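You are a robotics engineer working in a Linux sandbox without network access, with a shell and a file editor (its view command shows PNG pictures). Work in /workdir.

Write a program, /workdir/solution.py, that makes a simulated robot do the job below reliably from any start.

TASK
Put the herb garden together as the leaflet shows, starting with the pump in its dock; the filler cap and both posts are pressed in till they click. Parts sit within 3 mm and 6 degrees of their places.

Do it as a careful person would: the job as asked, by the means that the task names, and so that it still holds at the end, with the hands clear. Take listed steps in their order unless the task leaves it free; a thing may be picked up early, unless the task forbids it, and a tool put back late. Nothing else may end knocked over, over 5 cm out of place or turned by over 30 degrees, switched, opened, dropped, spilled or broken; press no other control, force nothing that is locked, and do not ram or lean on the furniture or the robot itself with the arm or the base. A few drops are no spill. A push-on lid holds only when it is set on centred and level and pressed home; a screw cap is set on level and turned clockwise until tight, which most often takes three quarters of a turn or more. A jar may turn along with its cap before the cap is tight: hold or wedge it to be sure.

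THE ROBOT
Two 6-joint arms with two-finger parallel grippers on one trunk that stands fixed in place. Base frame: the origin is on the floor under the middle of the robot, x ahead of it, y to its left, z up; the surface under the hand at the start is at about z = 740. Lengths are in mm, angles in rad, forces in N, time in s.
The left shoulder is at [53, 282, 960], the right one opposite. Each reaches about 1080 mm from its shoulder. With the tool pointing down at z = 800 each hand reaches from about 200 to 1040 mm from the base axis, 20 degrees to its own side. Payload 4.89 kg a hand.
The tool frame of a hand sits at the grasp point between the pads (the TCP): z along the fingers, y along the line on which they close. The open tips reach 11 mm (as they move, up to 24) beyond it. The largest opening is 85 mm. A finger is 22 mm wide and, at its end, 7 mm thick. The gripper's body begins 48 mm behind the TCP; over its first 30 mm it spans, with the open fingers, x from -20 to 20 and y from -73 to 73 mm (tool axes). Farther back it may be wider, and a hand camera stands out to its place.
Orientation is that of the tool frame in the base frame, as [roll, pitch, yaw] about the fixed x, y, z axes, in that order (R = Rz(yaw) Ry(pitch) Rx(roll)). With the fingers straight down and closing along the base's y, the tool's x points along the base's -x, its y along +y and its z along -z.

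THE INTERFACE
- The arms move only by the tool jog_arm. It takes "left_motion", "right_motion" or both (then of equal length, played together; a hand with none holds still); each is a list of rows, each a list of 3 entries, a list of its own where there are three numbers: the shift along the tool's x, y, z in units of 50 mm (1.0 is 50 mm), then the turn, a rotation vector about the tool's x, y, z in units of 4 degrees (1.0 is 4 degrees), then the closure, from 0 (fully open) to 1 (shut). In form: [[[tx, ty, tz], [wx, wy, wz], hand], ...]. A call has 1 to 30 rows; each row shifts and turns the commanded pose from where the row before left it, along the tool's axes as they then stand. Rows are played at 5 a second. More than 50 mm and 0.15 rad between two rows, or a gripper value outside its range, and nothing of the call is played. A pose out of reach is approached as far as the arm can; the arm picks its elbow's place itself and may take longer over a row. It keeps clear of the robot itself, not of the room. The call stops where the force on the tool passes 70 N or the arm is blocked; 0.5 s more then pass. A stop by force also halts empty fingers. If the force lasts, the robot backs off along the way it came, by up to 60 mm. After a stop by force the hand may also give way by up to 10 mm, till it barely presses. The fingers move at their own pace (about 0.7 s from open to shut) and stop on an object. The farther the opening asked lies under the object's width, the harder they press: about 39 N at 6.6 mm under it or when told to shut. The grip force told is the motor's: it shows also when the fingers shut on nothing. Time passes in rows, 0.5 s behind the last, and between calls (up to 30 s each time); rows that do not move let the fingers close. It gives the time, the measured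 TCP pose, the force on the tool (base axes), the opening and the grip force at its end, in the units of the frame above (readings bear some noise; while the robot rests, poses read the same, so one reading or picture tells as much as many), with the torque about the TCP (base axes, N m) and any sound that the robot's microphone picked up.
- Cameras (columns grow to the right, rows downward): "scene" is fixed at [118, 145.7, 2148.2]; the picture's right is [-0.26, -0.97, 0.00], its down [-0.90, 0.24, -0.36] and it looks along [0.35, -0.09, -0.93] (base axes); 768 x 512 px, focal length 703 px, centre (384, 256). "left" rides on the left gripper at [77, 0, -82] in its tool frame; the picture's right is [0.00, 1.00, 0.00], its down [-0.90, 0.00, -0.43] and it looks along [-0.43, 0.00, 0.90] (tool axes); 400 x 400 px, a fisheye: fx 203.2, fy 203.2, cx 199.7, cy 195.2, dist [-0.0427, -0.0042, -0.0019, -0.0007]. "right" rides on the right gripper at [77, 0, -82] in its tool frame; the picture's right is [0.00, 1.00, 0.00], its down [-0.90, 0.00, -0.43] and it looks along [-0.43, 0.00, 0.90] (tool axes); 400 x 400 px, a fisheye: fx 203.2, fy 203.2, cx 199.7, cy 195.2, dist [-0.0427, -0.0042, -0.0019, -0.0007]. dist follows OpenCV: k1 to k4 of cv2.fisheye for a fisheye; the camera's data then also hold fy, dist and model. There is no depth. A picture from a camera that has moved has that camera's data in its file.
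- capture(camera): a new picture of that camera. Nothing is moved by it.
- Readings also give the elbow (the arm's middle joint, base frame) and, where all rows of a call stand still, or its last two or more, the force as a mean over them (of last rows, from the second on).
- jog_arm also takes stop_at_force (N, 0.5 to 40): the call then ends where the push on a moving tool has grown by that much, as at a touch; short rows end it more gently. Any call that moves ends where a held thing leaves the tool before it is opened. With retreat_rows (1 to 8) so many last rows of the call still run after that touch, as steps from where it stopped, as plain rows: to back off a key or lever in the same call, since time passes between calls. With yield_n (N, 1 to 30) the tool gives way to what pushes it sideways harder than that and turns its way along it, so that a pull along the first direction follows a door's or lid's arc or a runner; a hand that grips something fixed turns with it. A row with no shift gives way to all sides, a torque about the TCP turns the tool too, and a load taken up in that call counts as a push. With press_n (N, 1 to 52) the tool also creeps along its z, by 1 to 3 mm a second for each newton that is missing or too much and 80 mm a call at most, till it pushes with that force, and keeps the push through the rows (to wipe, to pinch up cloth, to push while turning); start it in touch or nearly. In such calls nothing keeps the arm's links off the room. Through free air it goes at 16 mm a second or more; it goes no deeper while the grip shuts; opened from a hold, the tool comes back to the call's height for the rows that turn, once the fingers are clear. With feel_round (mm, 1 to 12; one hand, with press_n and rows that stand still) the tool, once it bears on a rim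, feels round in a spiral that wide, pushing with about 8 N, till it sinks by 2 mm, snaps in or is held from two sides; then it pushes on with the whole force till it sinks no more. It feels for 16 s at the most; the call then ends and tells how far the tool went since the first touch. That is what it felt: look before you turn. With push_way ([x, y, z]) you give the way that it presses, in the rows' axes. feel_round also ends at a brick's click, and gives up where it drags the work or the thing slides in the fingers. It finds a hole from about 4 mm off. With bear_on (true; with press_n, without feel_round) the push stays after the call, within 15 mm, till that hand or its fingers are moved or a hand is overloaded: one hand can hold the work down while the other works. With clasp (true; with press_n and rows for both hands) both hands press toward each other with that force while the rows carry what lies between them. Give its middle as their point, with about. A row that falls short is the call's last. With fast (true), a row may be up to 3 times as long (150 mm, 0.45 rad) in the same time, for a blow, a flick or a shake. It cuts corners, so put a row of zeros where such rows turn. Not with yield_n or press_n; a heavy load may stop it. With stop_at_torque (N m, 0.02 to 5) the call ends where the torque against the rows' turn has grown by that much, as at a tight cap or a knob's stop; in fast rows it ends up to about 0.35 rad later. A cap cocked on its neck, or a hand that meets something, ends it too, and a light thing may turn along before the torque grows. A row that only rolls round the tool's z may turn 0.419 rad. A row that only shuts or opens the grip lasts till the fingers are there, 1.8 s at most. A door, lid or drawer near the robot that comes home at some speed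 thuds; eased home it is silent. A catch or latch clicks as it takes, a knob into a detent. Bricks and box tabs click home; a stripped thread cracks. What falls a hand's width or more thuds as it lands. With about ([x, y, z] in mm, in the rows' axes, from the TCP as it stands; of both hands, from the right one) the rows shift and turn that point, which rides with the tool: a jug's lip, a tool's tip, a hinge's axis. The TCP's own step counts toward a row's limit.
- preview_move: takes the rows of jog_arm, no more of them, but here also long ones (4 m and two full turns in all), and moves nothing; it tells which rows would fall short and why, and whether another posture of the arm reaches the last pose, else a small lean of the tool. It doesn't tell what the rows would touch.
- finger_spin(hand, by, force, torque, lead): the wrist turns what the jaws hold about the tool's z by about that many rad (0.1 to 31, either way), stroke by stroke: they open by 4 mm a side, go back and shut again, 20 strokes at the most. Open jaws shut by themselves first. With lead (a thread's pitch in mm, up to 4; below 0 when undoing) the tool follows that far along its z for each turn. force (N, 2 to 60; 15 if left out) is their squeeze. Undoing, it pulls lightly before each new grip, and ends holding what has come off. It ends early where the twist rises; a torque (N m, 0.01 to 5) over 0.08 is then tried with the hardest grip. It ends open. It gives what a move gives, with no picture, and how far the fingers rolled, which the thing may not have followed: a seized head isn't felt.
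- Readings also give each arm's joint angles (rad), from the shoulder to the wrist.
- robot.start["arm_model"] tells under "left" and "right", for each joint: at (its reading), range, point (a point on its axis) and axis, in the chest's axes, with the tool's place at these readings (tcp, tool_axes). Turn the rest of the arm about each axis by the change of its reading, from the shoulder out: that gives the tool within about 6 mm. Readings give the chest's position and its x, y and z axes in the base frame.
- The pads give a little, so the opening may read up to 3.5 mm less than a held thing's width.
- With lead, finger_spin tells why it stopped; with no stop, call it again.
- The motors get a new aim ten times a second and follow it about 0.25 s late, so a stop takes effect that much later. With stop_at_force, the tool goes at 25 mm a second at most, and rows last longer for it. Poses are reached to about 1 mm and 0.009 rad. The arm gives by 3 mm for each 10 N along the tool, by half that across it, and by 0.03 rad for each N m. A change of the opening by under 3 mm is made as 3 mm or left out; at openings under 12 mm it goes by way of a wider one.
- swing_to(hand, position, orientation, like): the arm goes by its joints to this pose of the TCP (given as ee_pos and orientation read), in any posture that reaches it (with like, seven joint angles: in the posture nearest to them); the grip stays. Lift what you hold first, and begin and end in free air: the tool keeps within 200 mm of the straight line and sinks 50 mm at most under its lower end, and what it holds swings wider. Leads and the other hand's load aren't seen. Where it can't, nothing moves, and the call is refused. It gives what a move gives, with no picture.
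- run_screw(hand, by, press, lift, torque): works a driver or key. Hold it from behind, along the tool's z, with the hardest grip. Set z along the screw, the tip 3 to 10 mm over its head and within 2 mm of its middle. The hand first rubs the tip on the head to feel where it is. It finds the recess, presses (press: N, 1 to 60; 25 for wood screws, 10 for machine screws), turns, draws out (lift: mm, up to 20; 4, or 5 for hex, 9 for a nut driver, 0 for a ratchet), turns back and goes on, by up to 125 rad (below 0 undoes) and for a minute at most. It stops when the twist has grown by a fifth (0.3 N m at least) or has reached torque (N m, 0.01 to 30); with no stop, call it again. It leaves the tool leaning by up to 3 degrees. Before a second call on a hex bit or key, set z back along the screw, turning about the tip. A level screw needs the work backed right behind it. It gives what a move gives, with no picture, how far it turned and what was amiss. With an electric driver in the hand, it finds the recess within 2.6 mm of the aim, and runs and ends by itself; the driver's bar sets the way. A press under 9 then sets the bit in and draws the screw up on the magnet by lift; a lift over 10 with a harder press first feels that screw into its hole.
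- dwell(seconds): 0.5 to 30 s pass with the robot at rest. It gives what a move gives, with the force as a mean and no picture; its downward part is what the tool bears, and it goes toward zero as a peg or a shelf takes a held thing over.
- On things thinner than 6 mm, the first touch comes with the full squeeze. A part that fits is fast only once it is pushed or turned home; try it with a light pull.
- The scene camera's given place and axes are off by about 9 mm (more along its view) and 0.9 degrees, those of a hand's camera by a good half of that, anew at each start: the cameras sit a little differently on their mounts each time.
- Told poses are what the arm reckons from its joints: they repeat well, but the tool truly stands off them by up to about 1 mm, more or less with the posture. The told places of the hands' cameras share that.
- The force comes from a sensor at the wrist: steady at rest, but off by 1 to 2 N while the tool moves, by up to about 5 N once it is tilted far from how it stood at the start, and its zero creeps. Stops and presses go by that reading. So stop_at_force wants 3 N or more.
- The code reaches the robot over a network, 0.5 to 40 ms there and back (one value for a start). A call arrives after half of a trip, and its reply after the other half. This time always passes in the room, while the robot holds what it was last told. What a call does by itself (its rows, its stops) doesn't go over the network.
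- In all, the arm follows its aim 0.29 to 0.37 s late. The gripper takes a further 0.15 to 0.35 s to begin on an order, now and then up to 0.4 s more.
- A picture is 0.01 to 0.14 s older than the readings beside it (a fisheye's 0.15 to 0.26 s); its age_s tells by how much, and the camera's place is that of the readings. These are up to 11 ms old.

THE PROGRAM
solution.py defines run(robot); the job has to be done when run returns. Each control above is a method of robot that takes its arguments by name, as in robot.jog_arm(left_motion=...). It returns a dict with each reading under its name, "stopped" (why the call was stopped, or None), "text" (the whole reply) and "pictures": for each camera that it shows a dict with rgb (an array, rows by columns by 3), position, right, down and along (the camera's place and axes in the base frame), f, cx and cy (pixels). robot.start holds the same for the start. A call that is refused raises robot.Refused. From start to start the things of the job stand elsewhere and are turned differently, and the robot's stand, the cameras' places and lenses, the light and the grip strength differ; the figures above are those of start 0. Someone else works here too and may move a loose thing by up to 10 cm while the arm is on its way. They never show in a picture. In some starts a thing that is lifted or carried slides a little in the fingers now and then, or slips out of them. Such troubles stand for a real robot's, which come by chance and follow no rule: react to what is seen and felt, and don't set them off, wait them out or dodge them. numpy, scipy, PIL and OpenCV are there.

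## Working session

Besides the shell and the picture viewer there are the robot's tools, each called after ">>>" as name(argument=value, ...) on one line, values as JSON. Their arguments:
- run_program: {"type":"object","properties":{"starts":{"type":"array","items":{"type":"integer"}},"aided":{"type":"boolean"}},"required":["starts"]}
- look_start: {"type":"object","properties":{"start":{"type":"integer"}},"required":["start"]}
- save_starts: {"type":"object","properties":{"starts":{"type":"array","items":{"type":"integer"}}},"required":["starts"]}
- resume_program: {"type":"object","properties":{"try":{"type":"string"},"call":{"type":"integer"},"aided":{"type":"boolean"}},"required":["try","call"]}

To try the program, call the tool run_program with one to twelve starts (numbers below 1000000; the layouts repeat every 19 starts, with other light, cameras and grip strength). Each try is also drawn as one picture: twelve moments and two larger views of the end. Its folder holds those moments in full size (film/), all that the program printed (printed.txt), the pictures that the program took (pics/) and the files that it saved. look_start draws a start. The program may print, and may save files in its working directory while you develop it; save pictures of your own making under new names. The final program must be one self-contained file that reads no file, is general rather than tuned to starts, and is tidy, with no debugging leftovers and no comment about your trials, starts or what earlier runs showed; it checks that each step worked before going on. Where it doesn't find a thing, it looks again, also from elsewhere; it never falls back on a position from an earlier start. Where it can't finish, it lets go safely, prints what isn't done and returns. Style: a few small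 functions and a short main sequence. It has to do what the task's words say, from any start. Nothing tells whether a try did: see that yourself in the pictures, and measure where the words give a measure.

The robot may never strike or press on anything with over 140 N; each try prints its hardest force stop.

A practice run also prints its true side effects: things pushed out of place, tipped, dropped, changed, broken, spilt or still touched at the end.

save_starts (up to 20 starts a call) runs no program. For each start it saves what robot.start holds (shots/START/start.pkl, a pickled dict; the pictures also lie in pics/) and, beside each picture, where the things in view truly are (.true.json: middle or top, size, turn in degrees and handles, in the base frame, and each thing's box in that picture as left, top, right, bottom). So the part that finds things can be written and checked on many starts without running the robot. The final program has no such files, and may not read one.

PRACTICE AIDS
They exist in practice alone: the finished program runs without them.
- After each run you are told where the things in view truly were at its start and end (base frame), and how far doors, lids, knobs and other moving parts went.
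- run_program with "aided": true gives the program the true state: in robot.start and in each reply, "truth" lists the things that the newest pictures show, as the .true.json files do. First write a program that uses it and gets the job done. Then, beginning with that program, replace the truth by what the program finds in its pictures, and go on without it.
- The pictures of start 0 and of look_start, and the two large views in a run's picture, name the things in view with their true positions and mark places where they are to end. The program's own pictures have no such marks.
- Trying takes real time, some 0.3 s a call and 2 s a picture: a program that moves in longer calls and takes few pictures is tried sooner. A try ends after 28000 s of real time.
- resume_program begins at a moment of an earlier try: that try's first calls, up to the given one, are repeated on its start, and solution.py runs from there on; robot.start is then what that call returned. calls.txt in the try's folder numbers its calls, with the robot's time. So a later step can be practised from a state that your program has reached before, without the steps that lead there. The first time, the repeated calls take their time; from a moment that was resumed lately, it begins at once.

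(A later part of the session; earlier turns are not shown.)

```bash
cd /workdir; cat src/c_hand.py src/d_kit.py
```

```text
# ---------------------------------------------------------------- the hands

def tip(opening):
    """How far the finger tips reach beyond the TCP."""
    return np.sqrt(57.15 ** 2 - (opening / 2 - 5.4) ** 2) - 32.85


def gripper(opening):
    """Balls (centre and radius, in the tool's frame) that fill the fingers and the palm."""
    side, end = opening / 2, tip(opening)
    pads = [(x, side + 4, end - back, 4) for x in (-7, 0, 7) for back in (4, 12, 22, 33)]
    links = [(side + 7, end - 14), (side + 12, end - 27), (side + 17, end - 39), (side + 23, end - 51),
             (side + 7, end - 45), (side / 2 + 10, end / 2 - 61), (side / 2 + 40, end - 67)]
    palm = [(x, y, -82, 20) for x in (-19, 19) for y in (8, 26)]
    balls = np.array(pads + [(x, y, z, 8) for x in (-6, 6) for y, z in links] + palm)
    return np.vstack([balls, balls * (1, -1, 1, 1)])


class Hand:
    """One arm with its gripper and camera."""

    def __init__(self, robot, side):
        self.robot, self.side, self.out = robot, side, 1 if side == 'left' else -1
        self.read(robot.start)
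        self.aim, self.opening = self.pose, 85
        self.held, self.hold, self.span = None, None, 0  # the thing in the fingers, its pose in the tool's frame, its width
        self.clicked = False
        self.rest = frame(370, 400 * self.out, 1080) @ DOWN
        picture = robot.start['pictures'][side]
        camera = frame(*picture['position'])
        camera[:3, :3] = Rotation.from_matrix(np.c_[picture['right'], picture['down'], picture['along']]).as_matrix()
        self.mount, self.gains = inv(self.pose) @ camera, np.ones(3)

    def read(self, reply):
        roll, pitch, yaw = np.degrees(reply[self.side + '_orientation'])
        self.pose = frame(*reply[self.side + '_ee_pos'], yaw, pitch, roll)
        self.width, self.force = reply[self.side + '_grip_width'], np.array(reply[self.side + '_force'])
        self.reply = reply

    def play(self, poses, **options):
        """Runs through the poses, one a row, and tells whether the call was stopped."""
        rows = []
        for last, pose in zip([self.aim, *poses], poses):
            step = inv(last) @ pose
            turn = Rotation.from_matrix(step[:3, :3]).as_rotvec(degrees=True)
            rows.append([list(step[:3, 3] / 50), list(turn / 4), 1 - self.opening / 85])
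        try:
            self.read(self.robot.jog_arm(**{self.side + '_motion': rows}, **options))
        except self.robot.Refused as refusal:
            raise Trouble(f'the {self.side} arm refused to move: {refusal}') from refusal
        stopped, lag = self.reply['stopped'], numbers(inv(poses[-1]) @ self.pose)
        self.aim = poses[-1] @ frame(*lag * (1 if stopped or norm(lag) > 3 else 0.3))
        self.clicked |= 'snap' in str(self.reply.get('heard'))
        if self.held and ('left the tool' in str(stopped) or self.width < self.span - 7):
            thing, self.held = self.held, None
            thing.lost = self.pose @ self.hold
            raise Trouble(f'the {thing.kind.name} slipped out of the fingers')
        return stopped

    def posture(self, poses):
        """For tool poses: balls that fill the arm, the reach to spare, the arm's bearing and the wrist's twist."""
        shoulder, along = np.array([60, 420 * self.out, 960]), poses[:, :3, 2]
        wrist = poses[:, :3, 3] - 242 * along - shoulder
        bearing = np.arctan2(wrist[:, 1], wrist[:, 0]) + self.out * np.arcsin(134 / norm(wrist[:, :2], axis=1).clip(134))
        across = np.c_[-np.sin(bearing), np.cos(bearing), 0 * bearing]
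        link = unit(np.cross(along, across))
        joint = wrist - 100 * link + 134 * self.out * across
        span = norm(joint, axis=1, keepdims=True)
        ahead = (span ** 2 + 425 ** 2 - 392 ** 2) / (2 * span)
        elbow = unit(joint) * ahead + np.cross(unit(joint), across) * np.sqrt((425 ** 2 - ahead ** 2).clip(0))
        centres = [wrist + 130 * along, wrist + 65 * along, wrist, wrist - 100 * link, *np.linspace(joint, elbow, 6)]
        twist = np.arctan2(-(link * poses[:, :3, 1]).sum(1), -(link * poses[:, :3, 0]).sum(1))
        spare = np.minimum(817 - span[:, 0], norm(wrist[:, :2], axis=1) - 270)
        return np.stack(centres, 1) + shoulder, spare, np.degrees(bearing), np.degrees(twist)

    def angles(self, pose):
        """A tool pose as numbers, with the yaw counted within the wrist's travel."""
        values = numbers(pose @ DOWN)
        _, _, bearing, twist = self.posture(pose[None])
        values[3] += 360 * np.round((bearing[0] + twist[0] - values[3]) / 360)
        return values

    def path(self, stops, step):
        """Poses at even steps from the present aim through the stops."""
        corners, poses = [self.angles(pose) for pose in [self.aim, *stops]], []
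        for a, b in zip(corners, corners[1:]):
            count = int(np.ceil(max(norm(b[:3] - a[:3]) / step, abs(b[3:] - a[3:]).sum() / 7.5)))
            poses += list(frame(*np.linspace(a, b, count + 1).T) @ DOWN)[1:]
        return poses or [stops[-1]]

    def move(self, *stops):
        """Goes through the stops and comes to rest at the last."""
        for way in (stops, stops[-1:], stops[-1:]):
            poses = self.path(way, 25 if self.held else 40) + [stops[-1]] * 2
            for first in range(0, len(poses), 30):
                rows = poses[first:first + 30]
                if self.play(rows) or gap(self.pose, rows[-1]) > 20 or norm(self.force) > 14:
                    raise Trouble(f'the {self.side} arm did not get through')
            if gap(self.pose, stops[-1]) < 4:
                return
        raise Trouble(f'the {self.side} arm fell short')

    def creep(self, target, step, force):
        """Goes slowly toward the target and tells whether it touched something on the way."""
        poses = self.path([target], max(step, gap(self.aim, target) / 27))
        return bool(self.play(poses + [target] * 2, stop_at_force=force))

    def grip(self, opening):
        self.opening = min(opening, 85)
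        self.play([self.aim])

    def look(self):
        return View(self, self.robot.capture(camera=self.side)['pictures'][self.side])

# ---------------------------------------------------------------- the kit

TABLE, TRAY = 740, 744
ANY_TURN, HALF_TURN = np.arange(0, 360, 10), np.array([0, 180])
ANY_WAY = UPRIGHT, LYING, INVERTED = frame(pitch=[0, 90, 180])


@dataclass(eq=False)
class Grip:
    """Where a part can be held."""
    tips: float                 # the height of the finger tips on it or, between its ends, how far they stay from its axis
    width: float                # between the fingers
    yaws: tuple = (0,)          # besides the turns that leave the part as it was
    y: float = 0
    ends: bool = False          # whether it is held by its two ends
    doubt: float = 0            # the cost of its being less sure than others


@dataclass(eq=False)
class Kind:
    """A kind of part, described in a frame at the middle of its foot."""
    name: str
    shape: np.ndarray           # what the cameras look for
    bodies: list                # what the hands keep clear of: x, y, half length, half width, height, corner radius
    grip: Grip = None
    turns: np.ndarray = None    # the turns that leave the part as it was
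    entry: float = 0            # how deep it goes into its seat
    play: float = 0             # a touch up to this far above the seat means that it went in
    push: float = 0             # the force, in N, with which it is pushed home
    clicks: bool = False
    righting: list = ()         # other grips, for when it has fallen over or stands in a tight place
    rests: list = (UPRIGHT,)    # how it can be put down on the table, the best way first
    holders: list = ()          # where parts may stand in it

    @property
    def round(self):
        return self.turns is ANY_TURN

    @property
    def colour(self):
        return BLACK if self.shape[0, 9] == GREY else self.shape[0, 9]

    @property
    def height(self):
        return max(body[4] for body in self.bodies)

    @property
    def size(self):
        return abs(self.shape[:, :2]).max()


@dataclass(eq=False)
class Step:
    """A step of the leaflet: a part goes into its seat on the base."""
    kind: Kind
    base: Kind
    place: np.ndarray   # of the mate, in the base's frame
    mate: np.ndarray    # the shape that takes the part
    height: float       # of the seated part's foot in the mate's frame
    looks: Kind = None  # the part as it shows in its seat

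    def __post_init__(self):
        self.looks = self.looks or self.kind


@dataclass(eq=False)
class Thing:
    kind: Kind
    pose: np.ndarray
    step: Step = None           # the step that it has done
    lost: np.ndarray = None     # while its pose is not known: where to look for it
    examined: bool = False      # whether it has just been seen closely from all sides
    stuck: int = 0              # how often there was no way to take it
    tried: list = field(default_factory=list)  # the tool poses in which it was to be taken

    @property
    def fallen(self):
        return bool(self.pose[2, 2] < 0.7)

    @property
    def points(self):
        """Points on what shows of it."""
        return carry(self.pose, (self.step.looks if self.step else self.kind).shape[:, :3])

    def opening(self, grip):
        """The opening of fingers that are clear of it."""
        return 10 + max(grip.width, 2 * self.kind.size * (self.fallen and self.kind.round))


def round_body(radius, height, x=0, y=0):
    return x, y, radius, radius, height, radius


def walls(length, width, height, x=0, y=0):
    return [body for side in (-1, 1) for body in ((x, y + side * (width / 2 - 1.5), length / 2, 1.5, height, 0),
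                                                  (x + side * (length / 2 - 1.5), y, 1.5, width / 2, height, 0))]


def tray(places, radius, height):
    bodies = [(0, 0, 170, 140, 4, 0), *walls(340, 280, 11)] + [round_body(radius, height, *place) for place in places]
    return Kind('tray', block(BLUE, 340, 280, 0, 11), bodies, holders=[frame(*place, TRAY - TABLE) for place in places])


def bore(radius, top):
    return turned(GREEN, (top - 2.5, radius), (top, radius), hole=True)


CELLS = [(x, 22) for x in (-84, -28, 28, 84)]
SOCKETS = [(-134, 22), (134, 22)]
FLOAT_HOLE, FILLER_HOLE, DOCK = (-100, -36), (100, -36), (127, 13)
HOLES = [(cell, 19.3) for cell in CELLS] + [(FLOAT_HOLE, 7.1), (FILLER_HOLE, 12.8)]
PLATE = block(GREEN, 309.6, 132, 9.5, 12)
DOCK_RIM = np.vstack([block(BLUE, 47, 36.3, 7, 16), block(BLUE, 42.5, 32, 7, 16, hole=True)])
NOZZLE = turned(BLUE, (38, 5), (50, 5))
COLLAR = turned(BLACK, (36.5, 22.7), (37.5, 22.7), (45.2, 18.5))
TUBE = turned(PALE, *((z, 8) for z in np.linspace(0, 152, 7)), screen=(162, 5))
TANK_RIM = frame(z=67) @ np.diag([153, 64, 1, 1])
TANK_FLOOR = np.c_[np.transpose(combinations(np.linspace(-145, 95, 25), np.linspace(-58, 58, 12))), [7] * 300]
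PINS = np.vstack([turned(BLACK, (164, 4), (178, 4), at=(x, 0)) for x, _ in SOCKETS])

ROOM = Kind('table and freezer', None, [(0, 0, 600, 600, TABLE, 0), (855, 190, 300, 410, 1640, 0)])
LEAFLET = Kind('leaflet', block(WHITE, 421, 2, 0, 300, at=(0, 1)), [(0, 50, 213, 51, 305, 0)])
PARKED = Kind('resting arm', None, [(0, 0, 110, 110, 450, 110)])
TRAYS = {'left': tray([(x, 107) for x in (10, 75, 135)], 12, 32), 'right': tray([(x, 0) for x in (-120, -40, 40, 120)], 15, 12)}
TANK = Kind('tank', np.vstack([block(WHITE, 310, 131.4, 0, 67), block(BLACK, 36, 47, 7, 16, at=DOCK)]),
            [(0, 0, 155, 66, 7, 0), *walls(37, 48, 16, *DOCK), *walls(310, 132, 67)])
PUMP = Kind('pump', np.vstack([block(GREY, 38.6, 28.6, 0.7, 37.3, density=2.5), NOZZLE]),
            [(0, 0, 20, 15, 38, 0), round_body(5, 50)], Grip(26, 40, [90]), HALF_TURN, entry=10, play=5.5,
            righting=[Grip(14, 40, [90]), Grip(26, 40, [90]), Grip(14, 30), Grip(26, 30),
                      Grip(39.2, 10, range(0, 180, 15), doubt=50), Grip(7.5, 38, range(0, 180, 10), ends=True, doubt=15)],
            rests=[UPRIGHT, LYING, LYING @ frame(yaw=90)])
DECK = Kind('deck', np.vstack([PLATE] + [turned(GREEN, (9.5, r), (12, r), at=at, hole=True) for at, r in HOLES]),
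            [(0, 0, 155, 66, 12, 0), (0, -26, 30, 6, 32, 0)] + [round_body(12.5, 30, *at) for at in SOCKETS],
            Grip(16, 12, (0, 180), y=-26), np.array([0]), entry=9, play=3.5)
BASKET = Kind('basket', np.vstack([COLLAR, turned(BLACK, (47.3, 15.5), (47.4, 15.5), screen=(47.2, 1000)),
                                   turned(BLACK, (0, 13), (33, 17.5), screen=(37, 22.7))]),
              [round_body(21, 37), round_body(19, 47.5)], Grip(39, 38), ANY_TURN,
              entry=35, play=15, righting=[Grip(39, 38), Grip(-8, 47.5, ends=True)], rests=ANY_WAY)
PELLET = Kind('pellet', turned(BROWN, (0, 9), (18, 11.3), (37, 13.5), (53.3, 13.3)), [round_body(13.5, 54)],
              Grip(44, 27), ANY_TURN, entry=45, play=20, righting=[Grip(24, 27), Grip(-5, 54, ends=True)], rests=ANY_WAY)
DOME = Kind('dome', turned(PALE, (0, 22.7), (25.6, 22.7), (30.2, 19.3), (35, 9)), [round_body(23, 35)],
            Grip(10, 45), ANY_TURN, entry=20, play=12, push=5, righting=[Grip(10, 45), Grip(-8, 35, ends=True)], rests=ANY_WAY)
CAP = Kind('filler cap', np.vstack([turned(BLUE, (7, 17), (9.5, 17), screen=(25, 9)), turned(BLUE, (9.5, 9), (25, 9))]),
           [round_body(17, 9.5), round_body(9, 25)], Grip(13, 18), ANY_TURN,
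           entry=7, play=5, push=35, clicks=True, righting=[Grip(11, 18), Grip(-5, 25, ends=True)], rests=ANY_WAY)
FLOAT = Kind('float stick', np.vstack([turned(WHITE, (0, 6.5), (44, 6.5), screen=(48, 11.5)),
                                       turned(WHITE, (46, 11), (50, 11), screen=(75, 8))]
                                      + 3 * [turned(RED, (50, 7), (81, 7), screen=(48, 11))]),
             [round_body(11, 50), round_body(7, 81)], Grip(60, 14), ANY_TURN,
             entry=46, play=20, righting=[Grip(55, 14), Grip(18, 13)], rests=[LYING])
POST = Kind('post', np.vstack([TUBE[TUBE[:, 2] > 0], turned(BLACK, (152, 4.5), (166, 4.5), screen=(150, 8))]),
            [round_body(8, 166)], Grip(125, 16), ANY_TURN,
            entry=18, play=12, push=35, clicks=True, righting=[Grip(tips, 16) for tips in (20, 45, 70, 95, 120)], rests=[LYING])
BAR = Kind('light bar', np.vstack([block(WHITE, 304, 40, 0, 16), block(GREEN, 200, 14, 15.9, 16)]
                                  + [turned(WHITE, (15, 5.4), (16, 5.4), at=(x, 0), hole=True) for x, _ in SOCKETS]),
           [(0, 0, 152, 20, 16, 0)], Grip(4, 40), HALF_TURN, entry=14, play=4.5)

LOOSE_PARTS = {'left': {PUMP: 1, CAP: 1, FLOAT: 1, POST: 2, BAR: 1}, 'right': {BASKET: 4, PELLET: 4, DOME: 4}}

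STEPS = [Step(PUMP, TANK, frame(*DOCK, 0, 90), DOCK_RIM, 7, replace(PUMP, shape=np.vstack([block(GREY, 39, 29, 9, 37.3), NOZZLE]))),
         Step(DECK, TANK, frame(), TANK.shape, 60)]
STEPS += [Step(BASKET, DECK, frame(*cell), bore(19.3, 12), -23) for cell in CELLS]
STEPS += [Step(PELLET, DECK, frame(*cell, -23), BASKET.shape, 3, replace(PELLET, shape=turned(WARM, (45, 13.3), (51, 13.8))))
          for cell in CELLS]
STEPS += [Step(DOME, DECK, frame(*cell, -23), COLLAR, 38.3) for cell in CELLS]
STEPS += [Step(CAP, DECK, frame(*FILLER_HOLE), bore(12.8, 12), 5), Step(FLOAT, DECK, frame(*FLOAT_HOLE), bore(7.1, 12), -33.5)]
STEPS += [Step(POST, DECK, frame(*socket), bore(8.35, 29.4), 12) for socket in SOCKETS[::-1]]
STEPS += [Step(BAR, DECK, frame(0, 22), PINS, 164)]
```

```bash
cd /workdir; cat src/e_plan.py src/e_search.py
```

```text
# ---------------------------------------------------------------- planning

BLOCKED = 1000  # the cost from which a pose can't be taken


def outside(a, b):
    """The distance from a corner region, given the distances beyond its two sides; inside it is negative."""
    return np.sqrt(np.maximum(a, 0) ** 2 + np.maximum(b, 0) ** 2) + np.minimum(np.maximum(a, b), 0)


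def beside(points, body):
    """How far the points, seen from above, lie outside the body."""
    x, y, length, width, _, corner = body
    return outside(abs(points[..., 0] - x) - (length - corner), abs(points[..., 1] - y) - (width - corner)) - corner


def clearances(things, centres, radii=0):
    """For each set of balls, the least distance to each of the things."""
    result, flat = [], centres.reshape(-1, 3).T.astype(np.float32)
    for thing in things:
        into = inv(thing.pose).astype(np.float32)
        local = (into[:3, :3] @ flat + into[:3, 3:]).T
        distances = [outside(beside(local, body), abs(local[:, 2] - body[4] / 2) - body[4] / 2) for body in thing.kind.bodies]
        result.append((np.min(distances, 0).reshape(centres.shape[:-1]) - radii).min(-1))
    return np.stack(result, -1)


def risk(hand, poses, opening, things, comfort=4, load=np.zeros((0, 3)), travel=162):
    """How tight these tool poses are, in room, in reach and in the wrist's travel."""
    arm, spare, _, twist = hand.posture(poses)
    balls = np.vstack([gripper(opening), (83, 0, -95, 30), np.c_[load, np.zeros(len(load))]])
    centres = np.concatenate([carry(poses, balls[:, :3]), arm], 1)
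    other = Thing(PARKED, frame(*hand.rest[:3, 3] * (1, -1, 1) - 20 * UP))
    room = clearances([*things, other], centres, np.r_[balls[:, 3], 45, 45, [58] * 8])
    cost = 20 * np.exp(-room.clip(0) / comfort).sum(1) + 20 * np.exp(-spare.clip(0) / 20) + (twist / 110) ** 2
    excess = np.max([1 - room.min(1), 4 - spare, abs(twist) - travel], 0)
    return cost + (excess > 0) * BLOCKED * (1 + excess / 10)


def lean(tools):
    return angle(tools[..., :3, 2], -UP)


def overhead(poses, kind):
    """The poses straight above these from which a hand travels with such a part."""
    return raised(poses, np.maximum(kind.entry + 30, 880 - poses[..., 2, 3]))


def withdrawn(poses, by):
    """The poses that far up along the way that leads out from between the fingers."""
    way = by * unit(UP - poses[..., 2:3, 1] * poses[..., :3, 1])
    return frame(*way.T) @ poses


def work_risk(hand, poses, thing, opening, things):
    """The risk of gripping or releasing the thing at these tool poses and of rising from there."""
    above = risk(hand, overhead(poses, thing.kind), opening, things)
    if thing.fallen:
        above = np.maximum(above, risk(hand, withdrawn(poses, 45), opening, things))
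    return risk(hand, poses, opening, things + [thing]) + above + lean(poses) / 5


@cache
def grasps(kind, grip):
    """Tool poses in the part's frame that have this grip on it; those of a row differ by one of the part's turns."""
    if grip.ends:
        yaw, roll = combinations(grip.yaws, (90, -90))
        poses = frame(0, 0, grip.width / 2, yaw, 0, roll) @ frame(z=grip.tips + 11)
    else:
        righting = grip is not kind.grip
        yaw, pitch = combinations(grip.yaws, range(-170, 181, 10) if righting else range(-60, 61, 10))
        cos, sin = np.cos(np.radians(pitch)), np.sin(np.radians(pitch))
        corner = 11 * (abs(cos) + abs(sin))
        outward = righting * np.sign(sin.round(2)) * (corner + 2.5 - min(kind.grip.width, 32) / 2).clip(0)
        height = np.where(cos > -0.1, grip.tips + corner, 0.68 * kind.height - corner)
        poses = frame(0, grip.y, height, yaw) @ frame(outward, pitch=pitch)
    return frame(yaw=kind.turns) @ (poses @ DOWN @ frame(z=11 - tip(grip.width)))[:, None]


def release(hand, kind, grip, hold, goal, others):
    """The best tool pose in which a part, held like this, is at the goal."""
    tools, placed = goal @ frame(yaw=kind.turns) @ inv(hold), Thing(kind, goal)
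    return tools[work_risk(hand, tools, placed, placed.opening(grip), others).argmin()]


class Site:
    """A part at some pose, with the cost of each grasp of each hand there."""

    def __init__(self, hands, thing, grips, others):
        self.kind, self.pose, self.costs = thing.kind, thing.pose, {}
        for grip in grips:
            tools, usual = thing.pose @ grasps(thing.kind, grip), grip is thing.kind.grip
            steep = (lean(tools) < 70) & (not (usual and thing.fallen))
            repeats = sum(10 * np.exp(-2 * norm(tools[..., :3, :3] - tool[:3, :3], axis=(2, 3))) for tool in thing.tried)
            for hand in hands:
                costs = np.full(steep.shape, float(BLOCKED))
                if steep.any():
                    costs[steep] = work_risk(hand, tools[steep], thing, thing.opening(grip), others)
                self.costs[hand, grip] = costs + repeats + grip.doubt + 5 * (not usual)
        self.least = min(costs.min() for costs in self.costs.values())


@dataclass
class Way:
    """How a thing is taken, and where it goes."""
    cost: float = BLOCKED
    hand: Hand = None
    grip: Grip = None
    grasp: np.ndarray = None  # the tool's pose in the thing's frame
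    goal: np.ndarray = None


def plan(start, end):
    """The best way from one site to another; it has no hand where there is none."""
    best = Way()
    for (hand, grip), costs in start.costs.items():
        crossing = 12 * (hand.out * start.pose[1, 3] < hand.out * end.pose[1, 3] - 50)
        totals = costs + end.costs[hand, grip].min(1, keepdims=True) + crossing
        if totals.min() < best.cost:
            best = Way(totals.min(), hand, grip, grasps(start.kind, grip).reshape(-1, 4, 4)[totals.argmin()], end.pose)
    return best


def journey(hands, thing, goal, spots, grips, others):
    """The first way of the easiest journey to the goal, which may lead by spots from the given groups."""
    start, end = (Site(hands, part, grips, others) for part in (thing, Thing(thing.kind, goal)))
    best, onward = plan(start, end), {end: 0}
    for number, group in enumerate(spots):
        if best.cost <= max(start.least, 90 if number else 50):
            break
        for spot in group:
            site = Site(hands, Thing(thing.kind, spot), grips, others)
            onward[site] = min(np.hypot(plan(site, later).cost, cost) for later, cost in onward.items())
            way = plan(start, site)
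            best = min(best, replace(way, cost=np.hypot(way.cost, onward[site]) + 10), key=lambda way: way.cost)
    return best


def viewpoint(hand, spot, distance, side, like, things):
    """A tool pose, turned much like the given one, whose camera sees the spot from about that far and from that side."""
    heading, slant = numbers(like @ DOWN)[3:5]
    yaw, pitch, aside, farther = combinations(range(-180, 180, 30), range(-40, 21, 10), (5, 15, 25, 35), (0, 20, 45, 80, 130))
    poses = frame(yaw=heading + yaw, pitch=pitch) @ DOWN
    cameras = poses @ hand.mount @ frame(roll=aside)
    poses[:, :3, 3] = spot - cameras[:, :3, 2] * (distance + farther[:, None]) - cameras[:, :3, 3]
    costs = 0.5 * angle(cameras[:, :3, 2], -side) + 0.1 * farther + 0.04 * abs(yaw) + 0.1 * abs(pitch - slant)
    for count in (150, len(poses)):
        best = np.argsort(costs)[:count]
        totals = costs[best] + risk(hand, poses[best], 85, things, 10)
        if totals.min() < costs[best].max():
            break
    if totals.min() >= BLOCKED:
        raise Trouble(f'the {hand.side} camera has no free view')
    return poses[best[totals.argmin()]]


def detour(pose, size):
    """A random pose about that much nearer to the robot and, as often as not, upright."""
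    x, y, z, yaw, pitch, roll = numbers(pose @ DOWN)
    back, aside, turn = RANDOM.normal(size=3) * size
    tilt = RANDOM.random() < 0.5 or not size
    return frame(x - abs(back), y + 0.7 * aside, z, yaw + turn / 8, pitch * tilt, roll * tilt) @ DOWN


def route(hand, target, things):
    """Two poses through which the hand and its load get to the target over whatever is in the way."""
    load = np.zeros((0, 3))
    if hand.held:
        points = hand.held.kind.shape[::8, :3]
        load = carry(hand.hold, np.vstack([points, points * (1, 1, 0)]))
    level, least, best = max(hand.aim[2, 3], target[2, 3]), np.inf, None
    trials = [(0, extra) for extra in (0, 25, 50, 75, 110, 150)] + [(size, RANDOM.uniform(0, 180)) for size in range(20, 300)]
    for size, extra in trials:
        if least < max(0.03 * extra, size / 2):
            break
        stops = [raised(detour(end, size), level + extra - end[2, 3]) for end in (hand.aim, target)]
        path = np.array([hand.aim] + hand.path(stops + [target], 15))
        risks = risk(hand, path, max(hand.width, hand.opening), things, 10, load, 178)
        cost = (risks.mean() + risks[3:-3].max(initial=0)) / 2 + 0.03 * (size + extra)
        if cost < least and risks.max() < max(BLOCKED, risks[0] + 50):
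            least, best = cost, stops
    if best is None:
        raise Trouble(f'the {hand.side} hand has no free way')
    return best


def touch(hands, points, things):
    """The cost, hand and tool poses with which shut finger tips rest on each of the points in turn."""
    yaw, pitch = combinations(range(0, 360, 15), range(-60, 61, 15))
    tools = frame(yaw=yaw, pitch=pitch) @ DOWN
    tools = tools @ frame(11 * np.clip(10 * tools[:, 2, 0], -1, 1), 0, -tip(0))
    poses = frame(*np.transpose(points))[:, None] @ tools
    costs = np.array([sum(risk(hand, stop, 0, things) for stop in [*poses, raised(poses[0], 40)]) + lean(tools) / 5 for hand in hands])
    which, best = np.unravel_index(costs.argmin(), costs.shape)
    return costs.min(), hands[which], poses[:, best]
# ---------------------------------------------------------------- searching

SEEN, SURE = 0.42, 0.6  # the matches from which a part counts as seen, and as seen beyond doubt


def slack(kind, shift, height=0, tilt=0):
    """How far each of a pose's numbers may be off for such a part."""
    yaw = 0 if kind.round else max(shift / 2, tilt)
    return np.array([shift, shift, height, yaw, tilt, tilt])


def score(shape, pose, views):
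    return match(shape, pose[None], views)[0]


def middle(kind, pose):
    return (pose @ frame(z=kind.height / 2))[:3, 3]


def offset(kind, pose, goal):
    """How far the part is from the goal, at its farthest point."""
    points = kind.shape[:, :3] * ((0, 0, 1) if kind.round else 1)
    return norm(carry(goal @ frame(yaw=kind.turns), points) - carry(pose, points), axis=-1).max(-1).min()


def apart(kind, pose, things):
    """Whether a part at this pose would stay out of the things."""
    core = carry(pose, np.linspace((0, 0, 0.3 * kind.height), (0, 0, 0.7 * kind.height), 5))
    return not things or clearances(things, core).min() > 0.4 * min(kind.size, kind.height / 2)


def search(kind, views, around, span, count=1, things=(), holders=()):
    """Up to count poses, within the span (x, y) of the given one or in the holders, at which such a part stands level."""
    step = 12 if kind.size > 100 else 5
    turn = np.degrees(step / kind.size)
    turns = [0] if kind.round else np.arange(-(30 // turn), 30 // turn + 1) * turn
    x, y, yaw = combinations(*(np.arange(-half, half + 1, step) for half in span), turns)
    seeds = peaks(kind.shape, frame(x, y) @ around @ frame(yaw=yaw), views, 0.7 * step + 1, 2 * count + 3, kind.size + 10)
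    poses = [fit(kind.shape, climb(kind.shape, pose, views, slack(kind, step / 2)), views, slack(kind, 3, 3 * (kind.size < 100)))
             for pose in [*seeds, *holders]]
    found = []
    for pose in sorted(poses, key=lambda pose: -score(kind.shape, pose, views) - 0.15 * any(gap(pose, at) < 6 for at in holders)):
        if score(kind.shape, pose, views) > SEEN and apart(kind, pose, [*things, *found]):
            found.append(Thing(kind, pose))
    return found[:count]


def resting(kind, poses, things):
    """The poses, raised or lowered till the part just touches what stands under it."""
    points = carry(poses, thinned(kind.shape, 60)[:, :3])
    points = np.concatenate([points, poses[:, None, :3, 3]], 1)
    corner = points.min((0, 1))
    cells = ((points - corner) / 3).round().astype(int)
    grid = corner + 3 * np.stack(np.indices((*cells.max((0, 1))[:2] + 1, 1)), -1)[:, :, 0]
    heights = np.full(grid.shape[:2], float(TABLE))
    for thing in things:
        for body in thing.kind.bodies if thing.pose[2, 2] > 0.98 else []:
            under = beside(carry(inv(thing.pose), grid), body) < 0
            heights[under] = heights[under].clip(thing.pose[2, 3] + body[4])
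    return raised(poses, (heights[cells[..., 0], cells[..., 1]] - points[..., 2]).max(1))


def centred(kind, poses):
    """The poses of parts that have their middle at the given ones."""
    return poses @ frame(z=-kind.height / 2)


def scatter(kind, around, span, things, count):
    """Random poses in which a part that fell near the given one may have come to rest: standing, lying or leaning."""
    x, y, yaw = RANDOM.normal(size=(3, count)) * np.array([[span], [span], [15 if kind.size > 100 else 180]])
    tilt = np.choose(RANDOM.integers(6, size=count), [0, 90, 90, 180, *RANDOM.random((2, count)) * [[90], [180]]])
    toward = RANDOM.choice(kind.turns if kind.round else [0, 90, 180, 270], count)
    poses = frame(*middle(kind, around)) @ frame(x, y, 0, numbers(around)[3] + yaw + toward, tilt) @ frame(yaw=-toward)
    poses = resting(kind, centred(kind, poses), things)
    return poses[poses[:, 2, 3] < TABLE + 250]


def turned_over(kind, pose):
    """Other poses about the same middle, in which the part may look much the same."""
    if not kind.round:
        centre = frame(z=kind.bodies[0][4] / 2)
        sides = frame(yaw=(0, 0, 0, 90, 180, 270), pitch=(0, 180, 90, 90, 90, 90))[:, None] @ frame(yaw=(0, 90))
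        return pose @ centre @ np.vstack([*sides, frame(yaw=(30, 60, 120, 150))]) @ inv(centre)
    swung = frame(yaw=range(45, 360, 45)) @ frame(0, 0, 0, *numbers(pose)[3:])
    return centred(kind, frame(*middle(kind, pose)) @ np.vstack([swung, ANY_WAY]))


def likeliest(found):
    return max(found, key=lambda entry: entry[0])


def settled(kind, pose):
    """The pose turned about the part's middle, so that it has the lowest of its flat faces straight down."""
    axes = pose[:3, :3].T[2 * kind.round:]
    lowest = axes[abs(axes[:, 2]).argmax()]
    turn = frame()
    turn[:3, :3] = Rotation.align_vectors(UP * np.sign(lowest[2]), lowest)[0].as_matrix()
    return frame(*middle(kind, pose)) @ turn @ frame(*-middle(kind, pose)) @ pose


def refine(kind, pose, views):
    """The match and pose of a part that is roughly at the pose and may be tilted; it is taken as level if that fits as well."""
    rough = climb(kind.shape, pose, views, slack(kind, 5, 5, 500 / max(kind.size, kind.height / 2, 40)))
    found = [(rough, -0.07), (fit(kind.shape, rough, views, slack(kind, 3, 3, 4)), 0)]
    level = settled(kind, rough)
    if np.trace(inv(level) @ rough) > 3.85:
        found.append((fit(kind.shape, level, views, np.r_[3, 3, 3, 3 * (abs(level[2, 2::-1]) > 0.5) * (not kind.round)]), 0.06))
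    return likeliest([(score(kind.shape, pose, views) + bonus, pose) for pose, bonus in found])


def doubt(kind, pose, things):
    """What is taken off the match of a part that would not rest on anything at this pose."""
    nearby = resting(kind, frame(*combinations((-3, 0, 3), (-3, 0, 3))) @ pose, things)
    return 0.02 * np.clip(abs(nearby[:, 2, 3] - pose[2, 3]).min() - 2, 0, 8)


def hunt(kind, seeds, seats, views, things):
    """The match and pose of the likeliest part, from rough seeds and from seats that it may have fallen into."""
    def rated(poses):
        found = [refine(kind, pose, views) for pose in poses]
        return [(value - doubt(kind, pose, things), pose) for value, pose in found if apart(kind, pose, things)]

    alike = [thing for thing in things if thing.kind.grip and thing.kind.size < 100 and thing.kind.colour == kind.colour]
    tank = next(thing for thing in things if thing.kind is TANK)
    views = [view.without([thing.points for thing in alike], tank.pose @ TANK_RIM) for view in views]
    found = rated(peaks(kind.shape, seeds, views, 5, 20, 12))
    if found:
        found += rated(turned_over(kind, likeliest(found)[1]))
    found += [entry for looks, seat in seats for entry in [refine(looks, seat, views)] if offset(kind, entry[1], seat) < 16]
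    return likeliest([(0, None), *found])
```

```bash
cd /workdir; cat src/f_bench.py
```

```text
# ---------------------------------------------------------------- the work

PROBES = sorted(zip(*combinations(1.2 * np.arange(-3, 4), 1.2 * np.arange(-2, 3))), key=lambda p: np.hypot(0.8 * p[0], p[1]))[:17]


class Bench:
    """The hands and what they have seen of the work place."""

    def __init__(self, robot):
        self.robot = robot
        self.left, self.right = self.hands = Hand(robot, 'left'), Hand(robot, 'right')
        self.things, self.bases = [], {}
        self.before = None  # the fixed camera's picture from before the present step, once the work place is explored
        self.fresh = False  # whether nothing has been put in since the garden was last looked over

    def obstacles(self, *left_out):
        return [thing for thing in self.things if thing.lost is None and thing not in left_out]

    def hazards(self, *left_out):
        """The obstacles, and the lost things where they may have come to rest: on a seat, or under where they were lost."""
        things, maybe = self.obstacles(*left_out), []
        for thing in self.things:
            if thing.lost is not None:
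                seats = [self.seat(step) for step in self.open_steps()[:1] if step.kind is thing.kind]
                maybe += [Thing(thing.kind, raised(pose, 25)) for pose in [*seats, *resting(thing.kind, thing.lost[None], things)]]
        return things + maybe

    def open_steps(self):
        return [step for step in STEPS if not any(thing.step is step for thing in self.things)]

    def mate(self, step):
        return self.bases[step.base].pose @ step.place

    def seat(self, step):
        return raised(self.mate(step), step.height)

    def park(self, hand):
        if gap(hand.aim, hand.rest) > 10:
            hand.move(*route(hand, hand.rest, self.hazards()), hand.rest)

    def travel(self, hand, *stops):
        """Brings the other hand out of the way and this one through the stops."""
        self.park(self.left if hand is self.right else self.right)
        hand.move(*route(hand, stops[0], self.hazards(hand.held)), *stops)

    def overview(self):
        """A picture of the fixed camera, with both hands out of the way."""
        for hand in self.hands:
            self.park(hand)
        return self.robot.capture(camera='scene')['pictures']['scene']

    def look_from(self, hand, x, y, z, yaw):
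        """A view from this place, or from the nearest one toward the hand's rest that is free."""
        poses = frame(*np.linspace((x, y, z), hand.rest[:3, 3], 30).T, yaw) @ DOWN
        hand.opening = 85
        self.travel(hand, poses[np.argmin(risk(hand, poses, 85, self.obstacles(), 10).clip(12))])
        return hand.look()

    def look_at(self, hand, spot, distance, side=UP, like=DOWN):
        hand.opening = 85
        self.travel(hand, viewpoint(hand, spot, distance, side, like, self.hazards()))
        return hand.look()

    def look_around(self, spot, distance, screens=()):
        """Views of the spot from three sides, by the nearer hand, and steeper where the screens are in the way."""
        hand, views = self.left if spot[1] > self.bases[ROOM].pose[1, 3] else self.right, []
        for yaw in RANDOM.uniform(-30, 30) + np.array([60, 180, 300]):
            sides = frame(yaw=yaw, pitch=(28, 16, 4))[:, :3, 2]
            sights = spot + sides[:, None] * np.arange(25, 120, 4)[:, None]
            room = clearances(screens, sights).min(1) if screens else np.zeros(3)
            views.append(self.look_at(hand, spot, distance, sides[np.argmax(room.clip(None, 16) + (4, 2, 0))]))
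        return views

    def locate(self, hand, kind, shape, pose, tool):
        """The pose of a shape that is expected at the given one, from a close view; None where it is not there."""
        size, points = abs(shape[:, :2]).max(), carry(pose, shape[:, :3])
        view = self.look_at(hand, np.r_[points.mean(0)[:2], points[:, 2].max()], max(125, 1.3 * size), like=tool)
        long_part = shape is kind.shape and size > 100
        found = fit(shape, pose, [view], slack(kind, 2, 2 * long_part, 1 * long_part))
        return found if score(shape, found, [view]) > SEEN else None

    # ------------------------------------------------------------ taking stock

    def calibrate(self, hand, thing, height):
        """Finds how the camera really sits on the hand, from views of a large part."""
        spots = [(thing.pose @ frame(along))[:2, 3] for along in (60, 0, -60)]
        yaws, mount = (-100, 5, 100) if hand is self.left else (-90, 15, 110), hand.mount
        views = [self.look_from(hand, *spot, height, yaw) for spot, yaw in zip(spots, yaws)]
        views.append(self.look_from(hand, *spots[1], height + 100, -20 * hand.out))
        pose = fit(thing.kind.shape, thing.pose, views, slack(thing.kind, 8), (6, 6, 10, 0.6, 0.6, 0.6), (14, 9, 6, 4, 2.5, 1.5, 1.5))
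        if score(thing.kind.shape, pose, views) < SEEN:
            hand.mount = mount
            raise Trouble(f'the {hand.side} camera does not see the {thing.kind.name} clearly')
        thing.pose = pose
        return views

    def survey(self, hand, x, y):
        """Finds the tray near this place and the parts on and about it."""
        height, wanted, views = 1010 if hand is self.left else 950, LOOSE_PARTS[hand.side], []
        for spots in ([(-110, -30, 0), (0, -10, 60), (90, -30, -25)], [(110, 20, 20), (-20, 50, -60), (-170, 30, 30)]):
            views += [self.look_from(hand, x + dx, y + hand.out * dy, height, hand.out * yaw) for dx, dy, yaw in spots]
            trays, found = search(TRAYS[hand.side], views, frame(x, y, TABLE), (120, 120)), []
            holders = [tray.pose @ place for tray in trays for place in tray.kind.holders]
            for kind, count in wanted.items():
                found += search(kind, views, frame(x, y, TRAY), (260, 210), count, self.things + found, holders * kind.round)
            if trays and sum(score(thing.kind.shape, thing.pose, views) > SURE for thing in found) == sum(wanted.values()):
                break
        for thing in found:
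            on_tray = all(beside(carry(inv(tray.pose), thing.pose[None, :3, 3]), tray.kind.bodies[0]) < 0 for tray in trays)
            thing.pose[2, 3] = TRAY if on_tray else TABLE
            thing.pose = fit(thing.kind.shape, thing.pose, views, slack(thing.kind, 3))
        for kind, count in wanted.items():
            missing = count - sum(thing.kind is kind for thing in found)
            found += [Thing(kind, frame(x, y, TRAY), lost=frame(x, y, TRAY)) for _ in range(missing)]
        self.things += found + trays

    def explore(self):
        """Finds the tank and the deck, calibrates both cameras on them and surveys the trays."""
        self.right.move(self.right.rest)
        views = []
        for x, y in ((700, 150), (820, 250), (600, 50), (600, 350)):
            self.left.move(frame(x, y, 1060) @ DOWN)
            views.append(self.left.look())
            decks = search(DECK, views, frame(780, 250, TRAY), (220, 250))
            tanks = search(TANK, views, frame(820, 0, TABLE, -90), (220, 220))
            if decks and tanks:
                break
        else:
            raise Trouble('the tank or the deck was not found')
        behind = tanks[0].pose @ frame(0, 183, roll=-27.5)
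        tank, deck, room, leaflet = self.things = [*tanks, *decks, Thing(ROOM, raised(tanks[0].pose, -TABLE)), Thing(LEAFLET, behind)]
        self.bases = {thing.kind: thing for thing in self.things}
        self.calibrate(self.left, deck, 870)
        tank.pose = fit(TANK.shape, tank.pose, views, slack(TANK, 8), reaches=(9, 6, 4, 2.5))
        room.pose = raised(tank.pose, -TABLE)
        self.left.gains = balance(views, carry(tank.pose, TANK_FLOOR))
        self.survey(self.left, *deck.pose[:2, 3] + (0, 140))
        views = self.calibrate(self.right, tank, 890)
        self.right.gains = balance(views, carry(tank.pose, TANK_FLOOR))
        leaflet.pose = fit(LEAFLET.shape, climb(LEAFLET.shape, behind, views, np.array([35, 35, 0, 4, 2, 1])), views, slack(LEAFLET, 6, 0, 2))
        self.survey(self.right, *tank.pose[:2, 3] + (-20, -330))
        self.before = self.overview()

    def inspect(self):
        """Finds the garden anew and checks that the parts on top are still in their seats."""
        seated = [thing for thing in self.things if thing.step]
        base = self.bases[DECK if self.bases[DECK].step else TANK]
        outline = Kind(base.kind.name, PLATE if base.step else TANK.shape, base.kind.bodies)
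        views = self.look_around(base.pose[:3, 3], 280)
        found = search(outline, views, base.pose, (120, 120), holders=[base.pose])
        if not found:
            if any(thing.kind.size > 100 for thing in self.things if thing.lost is not None):
                return  # a large part may be covering it
            raise Trouble(f'the {base.kind.name} was not found')
        shift = found[0].pose @ inv(base.pose)
        for thing in [self.bases[TANK], *seated]:
            thing.pose = shift @ thing.pose
        for thing in seated:
            if thing.kind in (PUMP, DOME) and thing.step.base is base.kind:  # the other parts sit too deep to be knocked out
                shape = thing.step.looks.shape
                pose = fit(shape, thing.pose, views, slack(thing.kind, 2))
                if gap(pose, thing.pose) > 4 or max(score(shape, pose, [view]) for view in views) < SEEN:
                    thing.step, thing.lost = None, thing.pose

    def examine(self, kind, pose, seats):
        """The match and pose of a part that seems to be at about this pose, from close views."""
        others = self.obstacles()
        self.things.append(Thing(kind, pose))
        try:
            views = self.look_around(middle(kind, pose), max(150, 1.4 * kind.size, kind.height), others)
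        finally:
            self.things.pop()
        return hunt(kind, np.vstack([[pose], scatter(kind, pose, 6, others, 6000)]), seats, views, others)

    def leads(self, thing):
        """The poses near which a lost thing may be, by what has changed on the table."""
        spots = changes(self.before, self.overview(), TRAY + 30)
        x, y, _ = carry(inv(self.bases[ROOM].pose), spots).T
        shifts = (spots - middle(thing.kind, thing.lost))[(abs(x) < 620) & (abs(y) < 300)]
        return [frame(*shift) @ thing.lost for shift in sorted(shifts, key=norm)[:3]]

    def find(self, thing):
        """Looks for a lost thing: where something has changed, about where it was lost and about where it last stood."""
        kind, others, best = thing.kind, self.obstacles(), (SEEN, None)
        seats = [(kind, thing.pose)] + [(step.looks, self.seat(step)) for step in self.open_steps() if step.kind is kind]
        searches = [(near, 50, 260) for near in [*self.leads(thing), thing.lost]] + [(thing.lost, 140, 400), (thing.pose, 140, 400)]
        for near, span, distance in searches:
            views = self.look_around(np.r_[middle(kind, near)[:2], TRAY + 30], distance)
            value, pose = hunt(kind, scatter(kind, near, span, others, 60000), seats, views, others)
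            if value > 0.8 * SEEN:
                best = likeliest([best, self.examine(kind, pose, seats)])
            if best[0] > SURE:
                break
        if best[1] is None:
            raise Trouble(f'the {kind.name} was not found')
        thing.pose, thing.lost, thing.examined = best[1], None, True

    def take_stock(self):
        if self.before:
            self.inspect()
        else:
            self.explore()
        for thing in [thing for thing in self.things if thing.lost is not None]:
            self.find(thing)
        self.fresh = True

    # ------------------------------------------------------------ handling

    def take(self, thing, way):
        """Grips the thing and lifts it."""
        kind, hand, grasp = thing.kind, way.hand, way.grasp
        pose = self.locate(hand, kind, kind.shape, thing.pose, thing.pose @ grasp)
        if pose is not None and gap(pose, thing.pose) < 6:
            thing.pose = pose
        elif not thing.examined:
            thing.lost = thing.pose
            raise Trouble(f'the {kind.name} is not where it was')
        tool = thing.pose @ grasp
        thing.tried.append(tool)
        hand.opening = opening = thing.opening(way.grip)
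        above = withdrawn(tool, headroom(thing, tool, opening))
        self.travel(hand, raised(above, 20), above)
        thing.lost, thing.examined = thing.pose, False
        if hand.creep(tool, 4, 5) and gap(hand.pose, tool) > 3:
            raise Trouble(f'the fingers met something beside the {kind.name}')
        hand.grip(0)
        if not 0.7 * way.grip.width < hand.width < opening - 5:
            raise Trouble(f'the fingers did not get the {kind.name}')
        x, _, z, _, pitch, _ = numbers(inv(hand.pose) @ tool)
        hand.held, hand.hold, hand.span = thing, frame(x, 0, z, pitch=pitch) @ inv(grasp), hand.width
        thing.lost = None
        hand.move(overhead(hand.aim, kind))

    def lower(self, hand, target, play):
        """Lowers what is held to the target; where it lands on a rim, tries again a little aside."""
        kind, heading = hand.held.kind, frame(yaw=numbers(target)[3])
        height = kind.entry + 8
        for x, y in PROBES:
            aim = frame(*(heading @ frame(x, y))[:3, 3]) @ target
            hand.move(raised(hand.aim, target[2, 3] + height - hand.aim[2, 3]), raised(aim, height))
            error = (aim @ hand.hold - hand.pose @ hand.hold)[:2, 3]
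            hand.creep(frame(*error * (norm(error) > 0.5), -7) @ aim, 1.5, 9)
            height = hand.pose[2, 3] - target[2, 3]
            if height < play or hand.clicked:
                return
            height += min(kind.entry, 14) + 2
        raise Trouble(f'the {kind.name} does not go into its seat')

    def put(self, way, goal, into_seat):
        """Sets the held thing down at the goal and lets go; gives the tool's pose there."""
        hand = way.hand
        thing, kind = hand.held, hand.held.kind
        target = release(hand, kind, way.grip, hand.hold, goal, self.obstacles(thing))
        self.travel(hand, overhead(target, kind), raised(target, kind.entry + 15))
        hand.clicked = False
        self.lower(hand, target, kind.play if into_seat else np.inf)
        if into_seat and kind.clicks and not hand.clicked:
            hand.creep(raised(hand.aim, -20), 1.5, 25)
        thing.pose, thing.tried, hand.held = target @ hand.hold, [], None
        hand.grip(thing.opening(way.grip))
        hand.move(raised(hand.aim, headroom(thing, hand.aim, hand.opening) + 15))
        return target

    def push_home(self, thing, goal):
        """Presses on the thing's top with the shut finger tips, and checks by touch that it is home."""
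        kind = thing.kind
        top = np.r_[middle(kind, thing.pose)[:2], goal[2, 3] + kind.height]
        cost, hand, (target,) = touch(self.hands, [top], self.obstacles(thing))
        if cost < BLOCKED:
            hand.opening, hand.clicked = 0, False
            self.travel(hand, raised(target, 40), raised(target, 15))
            hand.creep(raised(target, -5 - kind.push / 2), 1, kind.push)
            home = hand.clicked or abs(hand.pose[2, 3] - target[2, 3]) < 3
            hand.move(raised(target, 40))
        if cost >= BLOCKED or not home:
            thing.lost = thing.pose
            raise Trouble(f'the {kind.name} does not go home')

    def drags(self, thing):
        """Ways to drag the thing, or a flat part next to it, with the finger tips: the part, its new pose and the finger tips' way."""
        beside_it = [other for other in self.obstacles(thing) if other.kind is BAR and clearances([other], thing.points) < 25]
        for part in [thing] * (thing.fallen or not thing.kind.round) + beside_it:
            kind, others = part.kind, self.obstacles(part)
            points = carry(raised(part.pose, 4), kind.shape[:, :3])
            axis = part.pose[:3, 2 if part.fallen else 0]
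            for turn, length in zip(*combinations(HALF_TURN if kind.round else range(0, 360, 45), (30, 60, 100))):
                shift = frame(yaw=turn)[:3, :3] @ unit(axis * (1, 1, 0)) * length
                room = clearances(others, points + np.linspace(0, shift, 8)[:, None])
                if (room >= room[0].clip(None, 1) - 1).all():
                    top = middle(kind, part.pose) + UP * (points[:, 2].max() - 4 - middle(kind, part.pose)[2]) * 0.8
                    yield part, frame(*shift) @ part.pose, [top, top + shift]

    def free(self, thing):
        """Makes room about a thing that can't be gripped, and tells whether there was a way to."""
        least, best = BLOCKED, None
        for part, pose, points in self.drags(thing):
            cost, hand, tools = touch(self.hands, points, self.obstacles(part, thing))
            if cost < least:
                others = self.obstacles(part, thing) + [Thing(part.kind, pose)] * (part is not thing)
                moved = Thing(thing.kind, pose if part is thing else thing.pose)
                cost += Site(self.hands, moved, [thing.kind.grip, *thing.kind.righting], others).least + gap(pose, part.pose) / 5
                if cost < least:
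                    least, best = cost, (part, pose, hand, tools)
        if best:
            part, pose, hand, (start, end) = best
            hand.opening = 0
            self.travel(hand, raised(start, 50), raised(start, 25))
            thing.lost, part.lost = thing.pose, pose
            if hand.creep(raised(start, -15), 1.5, 4):
                hand.play(hand.path([end @ inv(start) @ hand.aim], 4), press_n=4, push_way=list(-hand.aim[2, :3]))
            hand.move(raised(hand.aim, 50))
        return bool(best)

    def spots(self, thing, rest):
        """Free places before the tank where the thing can rest like this."""
        kind, others = thing.kind, self.obstacles(thing)
        x, yaw = combinations((0, -70, 70), (0, 90, 180, 270) if abs(rest[2, 2]) < 0.5 else (0,) if kind.round else (0, 90))
        poses = resting(kind, centred(kind, self.bases[ROOM].pose @ frame(x, -150, TABLE, yaw) @ rest), [])
        return [pose for pose in poses
                if clearances(others, carry(raised(pose, 3), kind.shape[:, :3])).min() > 2 and offset(kind, thing.pose, pose) > 10]

    def next_way(self, thing, goal):
        """The way to the goal or to a free spot from which that is easier, by the usual grip if it will do."""
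        kind, others = thing.kind, self.obstacles(thing)
        spots = [self.spots(thing, rest) for rest in kind.rests]
        way = journey(self.hands, thing, goal, spots[:1], [kind.grip], others)
        if way.cost > 120 and kind.righting:
            way = journey(self.hands, thing, goal, spots, [kind.grip, *kind.righting], others)
        if not way.hand:
            thing.stuck += 1
            if not self.free(thing):
                thing.lost = thing.pose
            raise Trouble(f'no hand could bring the {kind.name} to its seat')
        return way

    def approach(self, thing, goal):
        """Sets the thing down on the way as often as it takes, and gives the last way, which leads to the goal."""
        for _ in range(5):
            way = self.next_way(thing, goal)
            if way.goal is goal:
                return way
            self.take(thing, way)
            self.put(way, way.goal, False)
            if way.grip is not thing.kind.grip:
                thing.lost = thing.pose
                self.find(thing)
        raise Trouble(f'the {thing.kind.name} could not be turned the right way')

    def bring(self, thing, step):
        """Brings the thing into the step's seat, and tells whether it clicked."""
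        kind, goal = thing.kind, self.seat(step)
        way = self.approach(thing, goal)
        hand, tool = way.hand, release(way.hand, kind, way.grip, inv(way.grasp), goal, self.obstacles(thing))
        mate = self.locate(hand, kind, step.mate, self.mate(step), tool)
        if mate is not None:
            goal = raised(mate, step.height)
        elif not self.fresh:
            raise Trouble(f'the seat of the {kind.name} does not show')
        self.take(thing, way)
        tool = self.put(way, goal, True)
        if not kind.push:
            pose = self.locate(hand, step.looks, step.looks.shape, thing.pose, tool)
            if pose is None or offset(kind, pose, goal) > 4:
                thing.lost = thing.pose
                raise Trouble(f'the {kind.name} does not sit right')
            thing.pose = pose
        return hand.clicked

    def install(self, step):
        """Does one step of the leaflet with the loose part that suits best."""
        kind, goal, self.before = step.kind, self.seat(step), self.overview()
        loose = [thing for thing in self.things if thing.kind is kind and not thing.step]
        thing = min(loose, key=lambda thing: (gap(thing.pose, goal) > 20, thing.stuck, thing.pose[2, 2] > 0.99, thing.pose[0, 3]))
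        clicked = offset(kind, thing.pose, goal) > 4 and self.bring(thing, step)
        if kind.push and not clicked:
            self.push_home(thing, goal)
        thing.step, self.fresh = step, False
        if kind is DECK:
            thing.pose = frame(*numbers(thing.pose)[:2], goal[2, 3], numbers(thing.pose)[3])
            self.calibrate(self.right, thing, 900)

    def let_go(self, hand):
        """Puts what the hand holds back where it came from, and gets the hand clear."""
        thing = hand.held
        if thing:
            with suppress(Trouble):
                hand.move(overhead(hand.aim, thing.kind))
                self.travel(hand, overhead(thing.tried[-1], thing.kind), raised(thing.tried[-1], thing.kind.entry + 15))
            with suppress(Trouble):
                hand.creep(raised(hand.aim, TABLE - hand.aim[2, 3]), 3, 8)
            thing.lost, hand.held = hand.pose @ hand.hold, None
        if gap(hand.aim, hand.rest) > 10:
            with suppress(Trouble):
                hand.grip(max(hand.opening, hand.width + 10))
                hand.move(raised(hand.aim, max(60, 900 - hand.aim[2, 3])))


def headroom(thing, tool, opening):
    """How far the tool has to rise for the finger tips to be clear above the thing."""
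    top = carry(thing.pose, thing.kind.shape[:, :3] * (1, 1, thing.kind.height / thing.kind.shape[:, 2].max()))[:, 2].max()
    balls = gripper(opening)
    return top + 12 - (carry(tool, balls[:, :3])[:, 2] - balls[:, 3]).min()


def run(robot):
    bench, setbacks = Bench(robot), Counter()
    while setbacks[len(bench.open_steps())] < 8:
        try:
            bench.take_stock()
            for step in bench.open_steps():
                bench.install(step)
            break
        except Trouble as trouble:
            print(f'Looking again, as {trouble}.')
            setbacks[len(bench.open_steps())] += 1
            for hand in bench.hands:
                bench.let_go(hand)
    for hand in bench.hands:
        with suppress(Trouble):
            bench.park(hand)
    for step in bench.open_steps():
        print(f'Not done: the {step.kind.name} is not in its place.')
```

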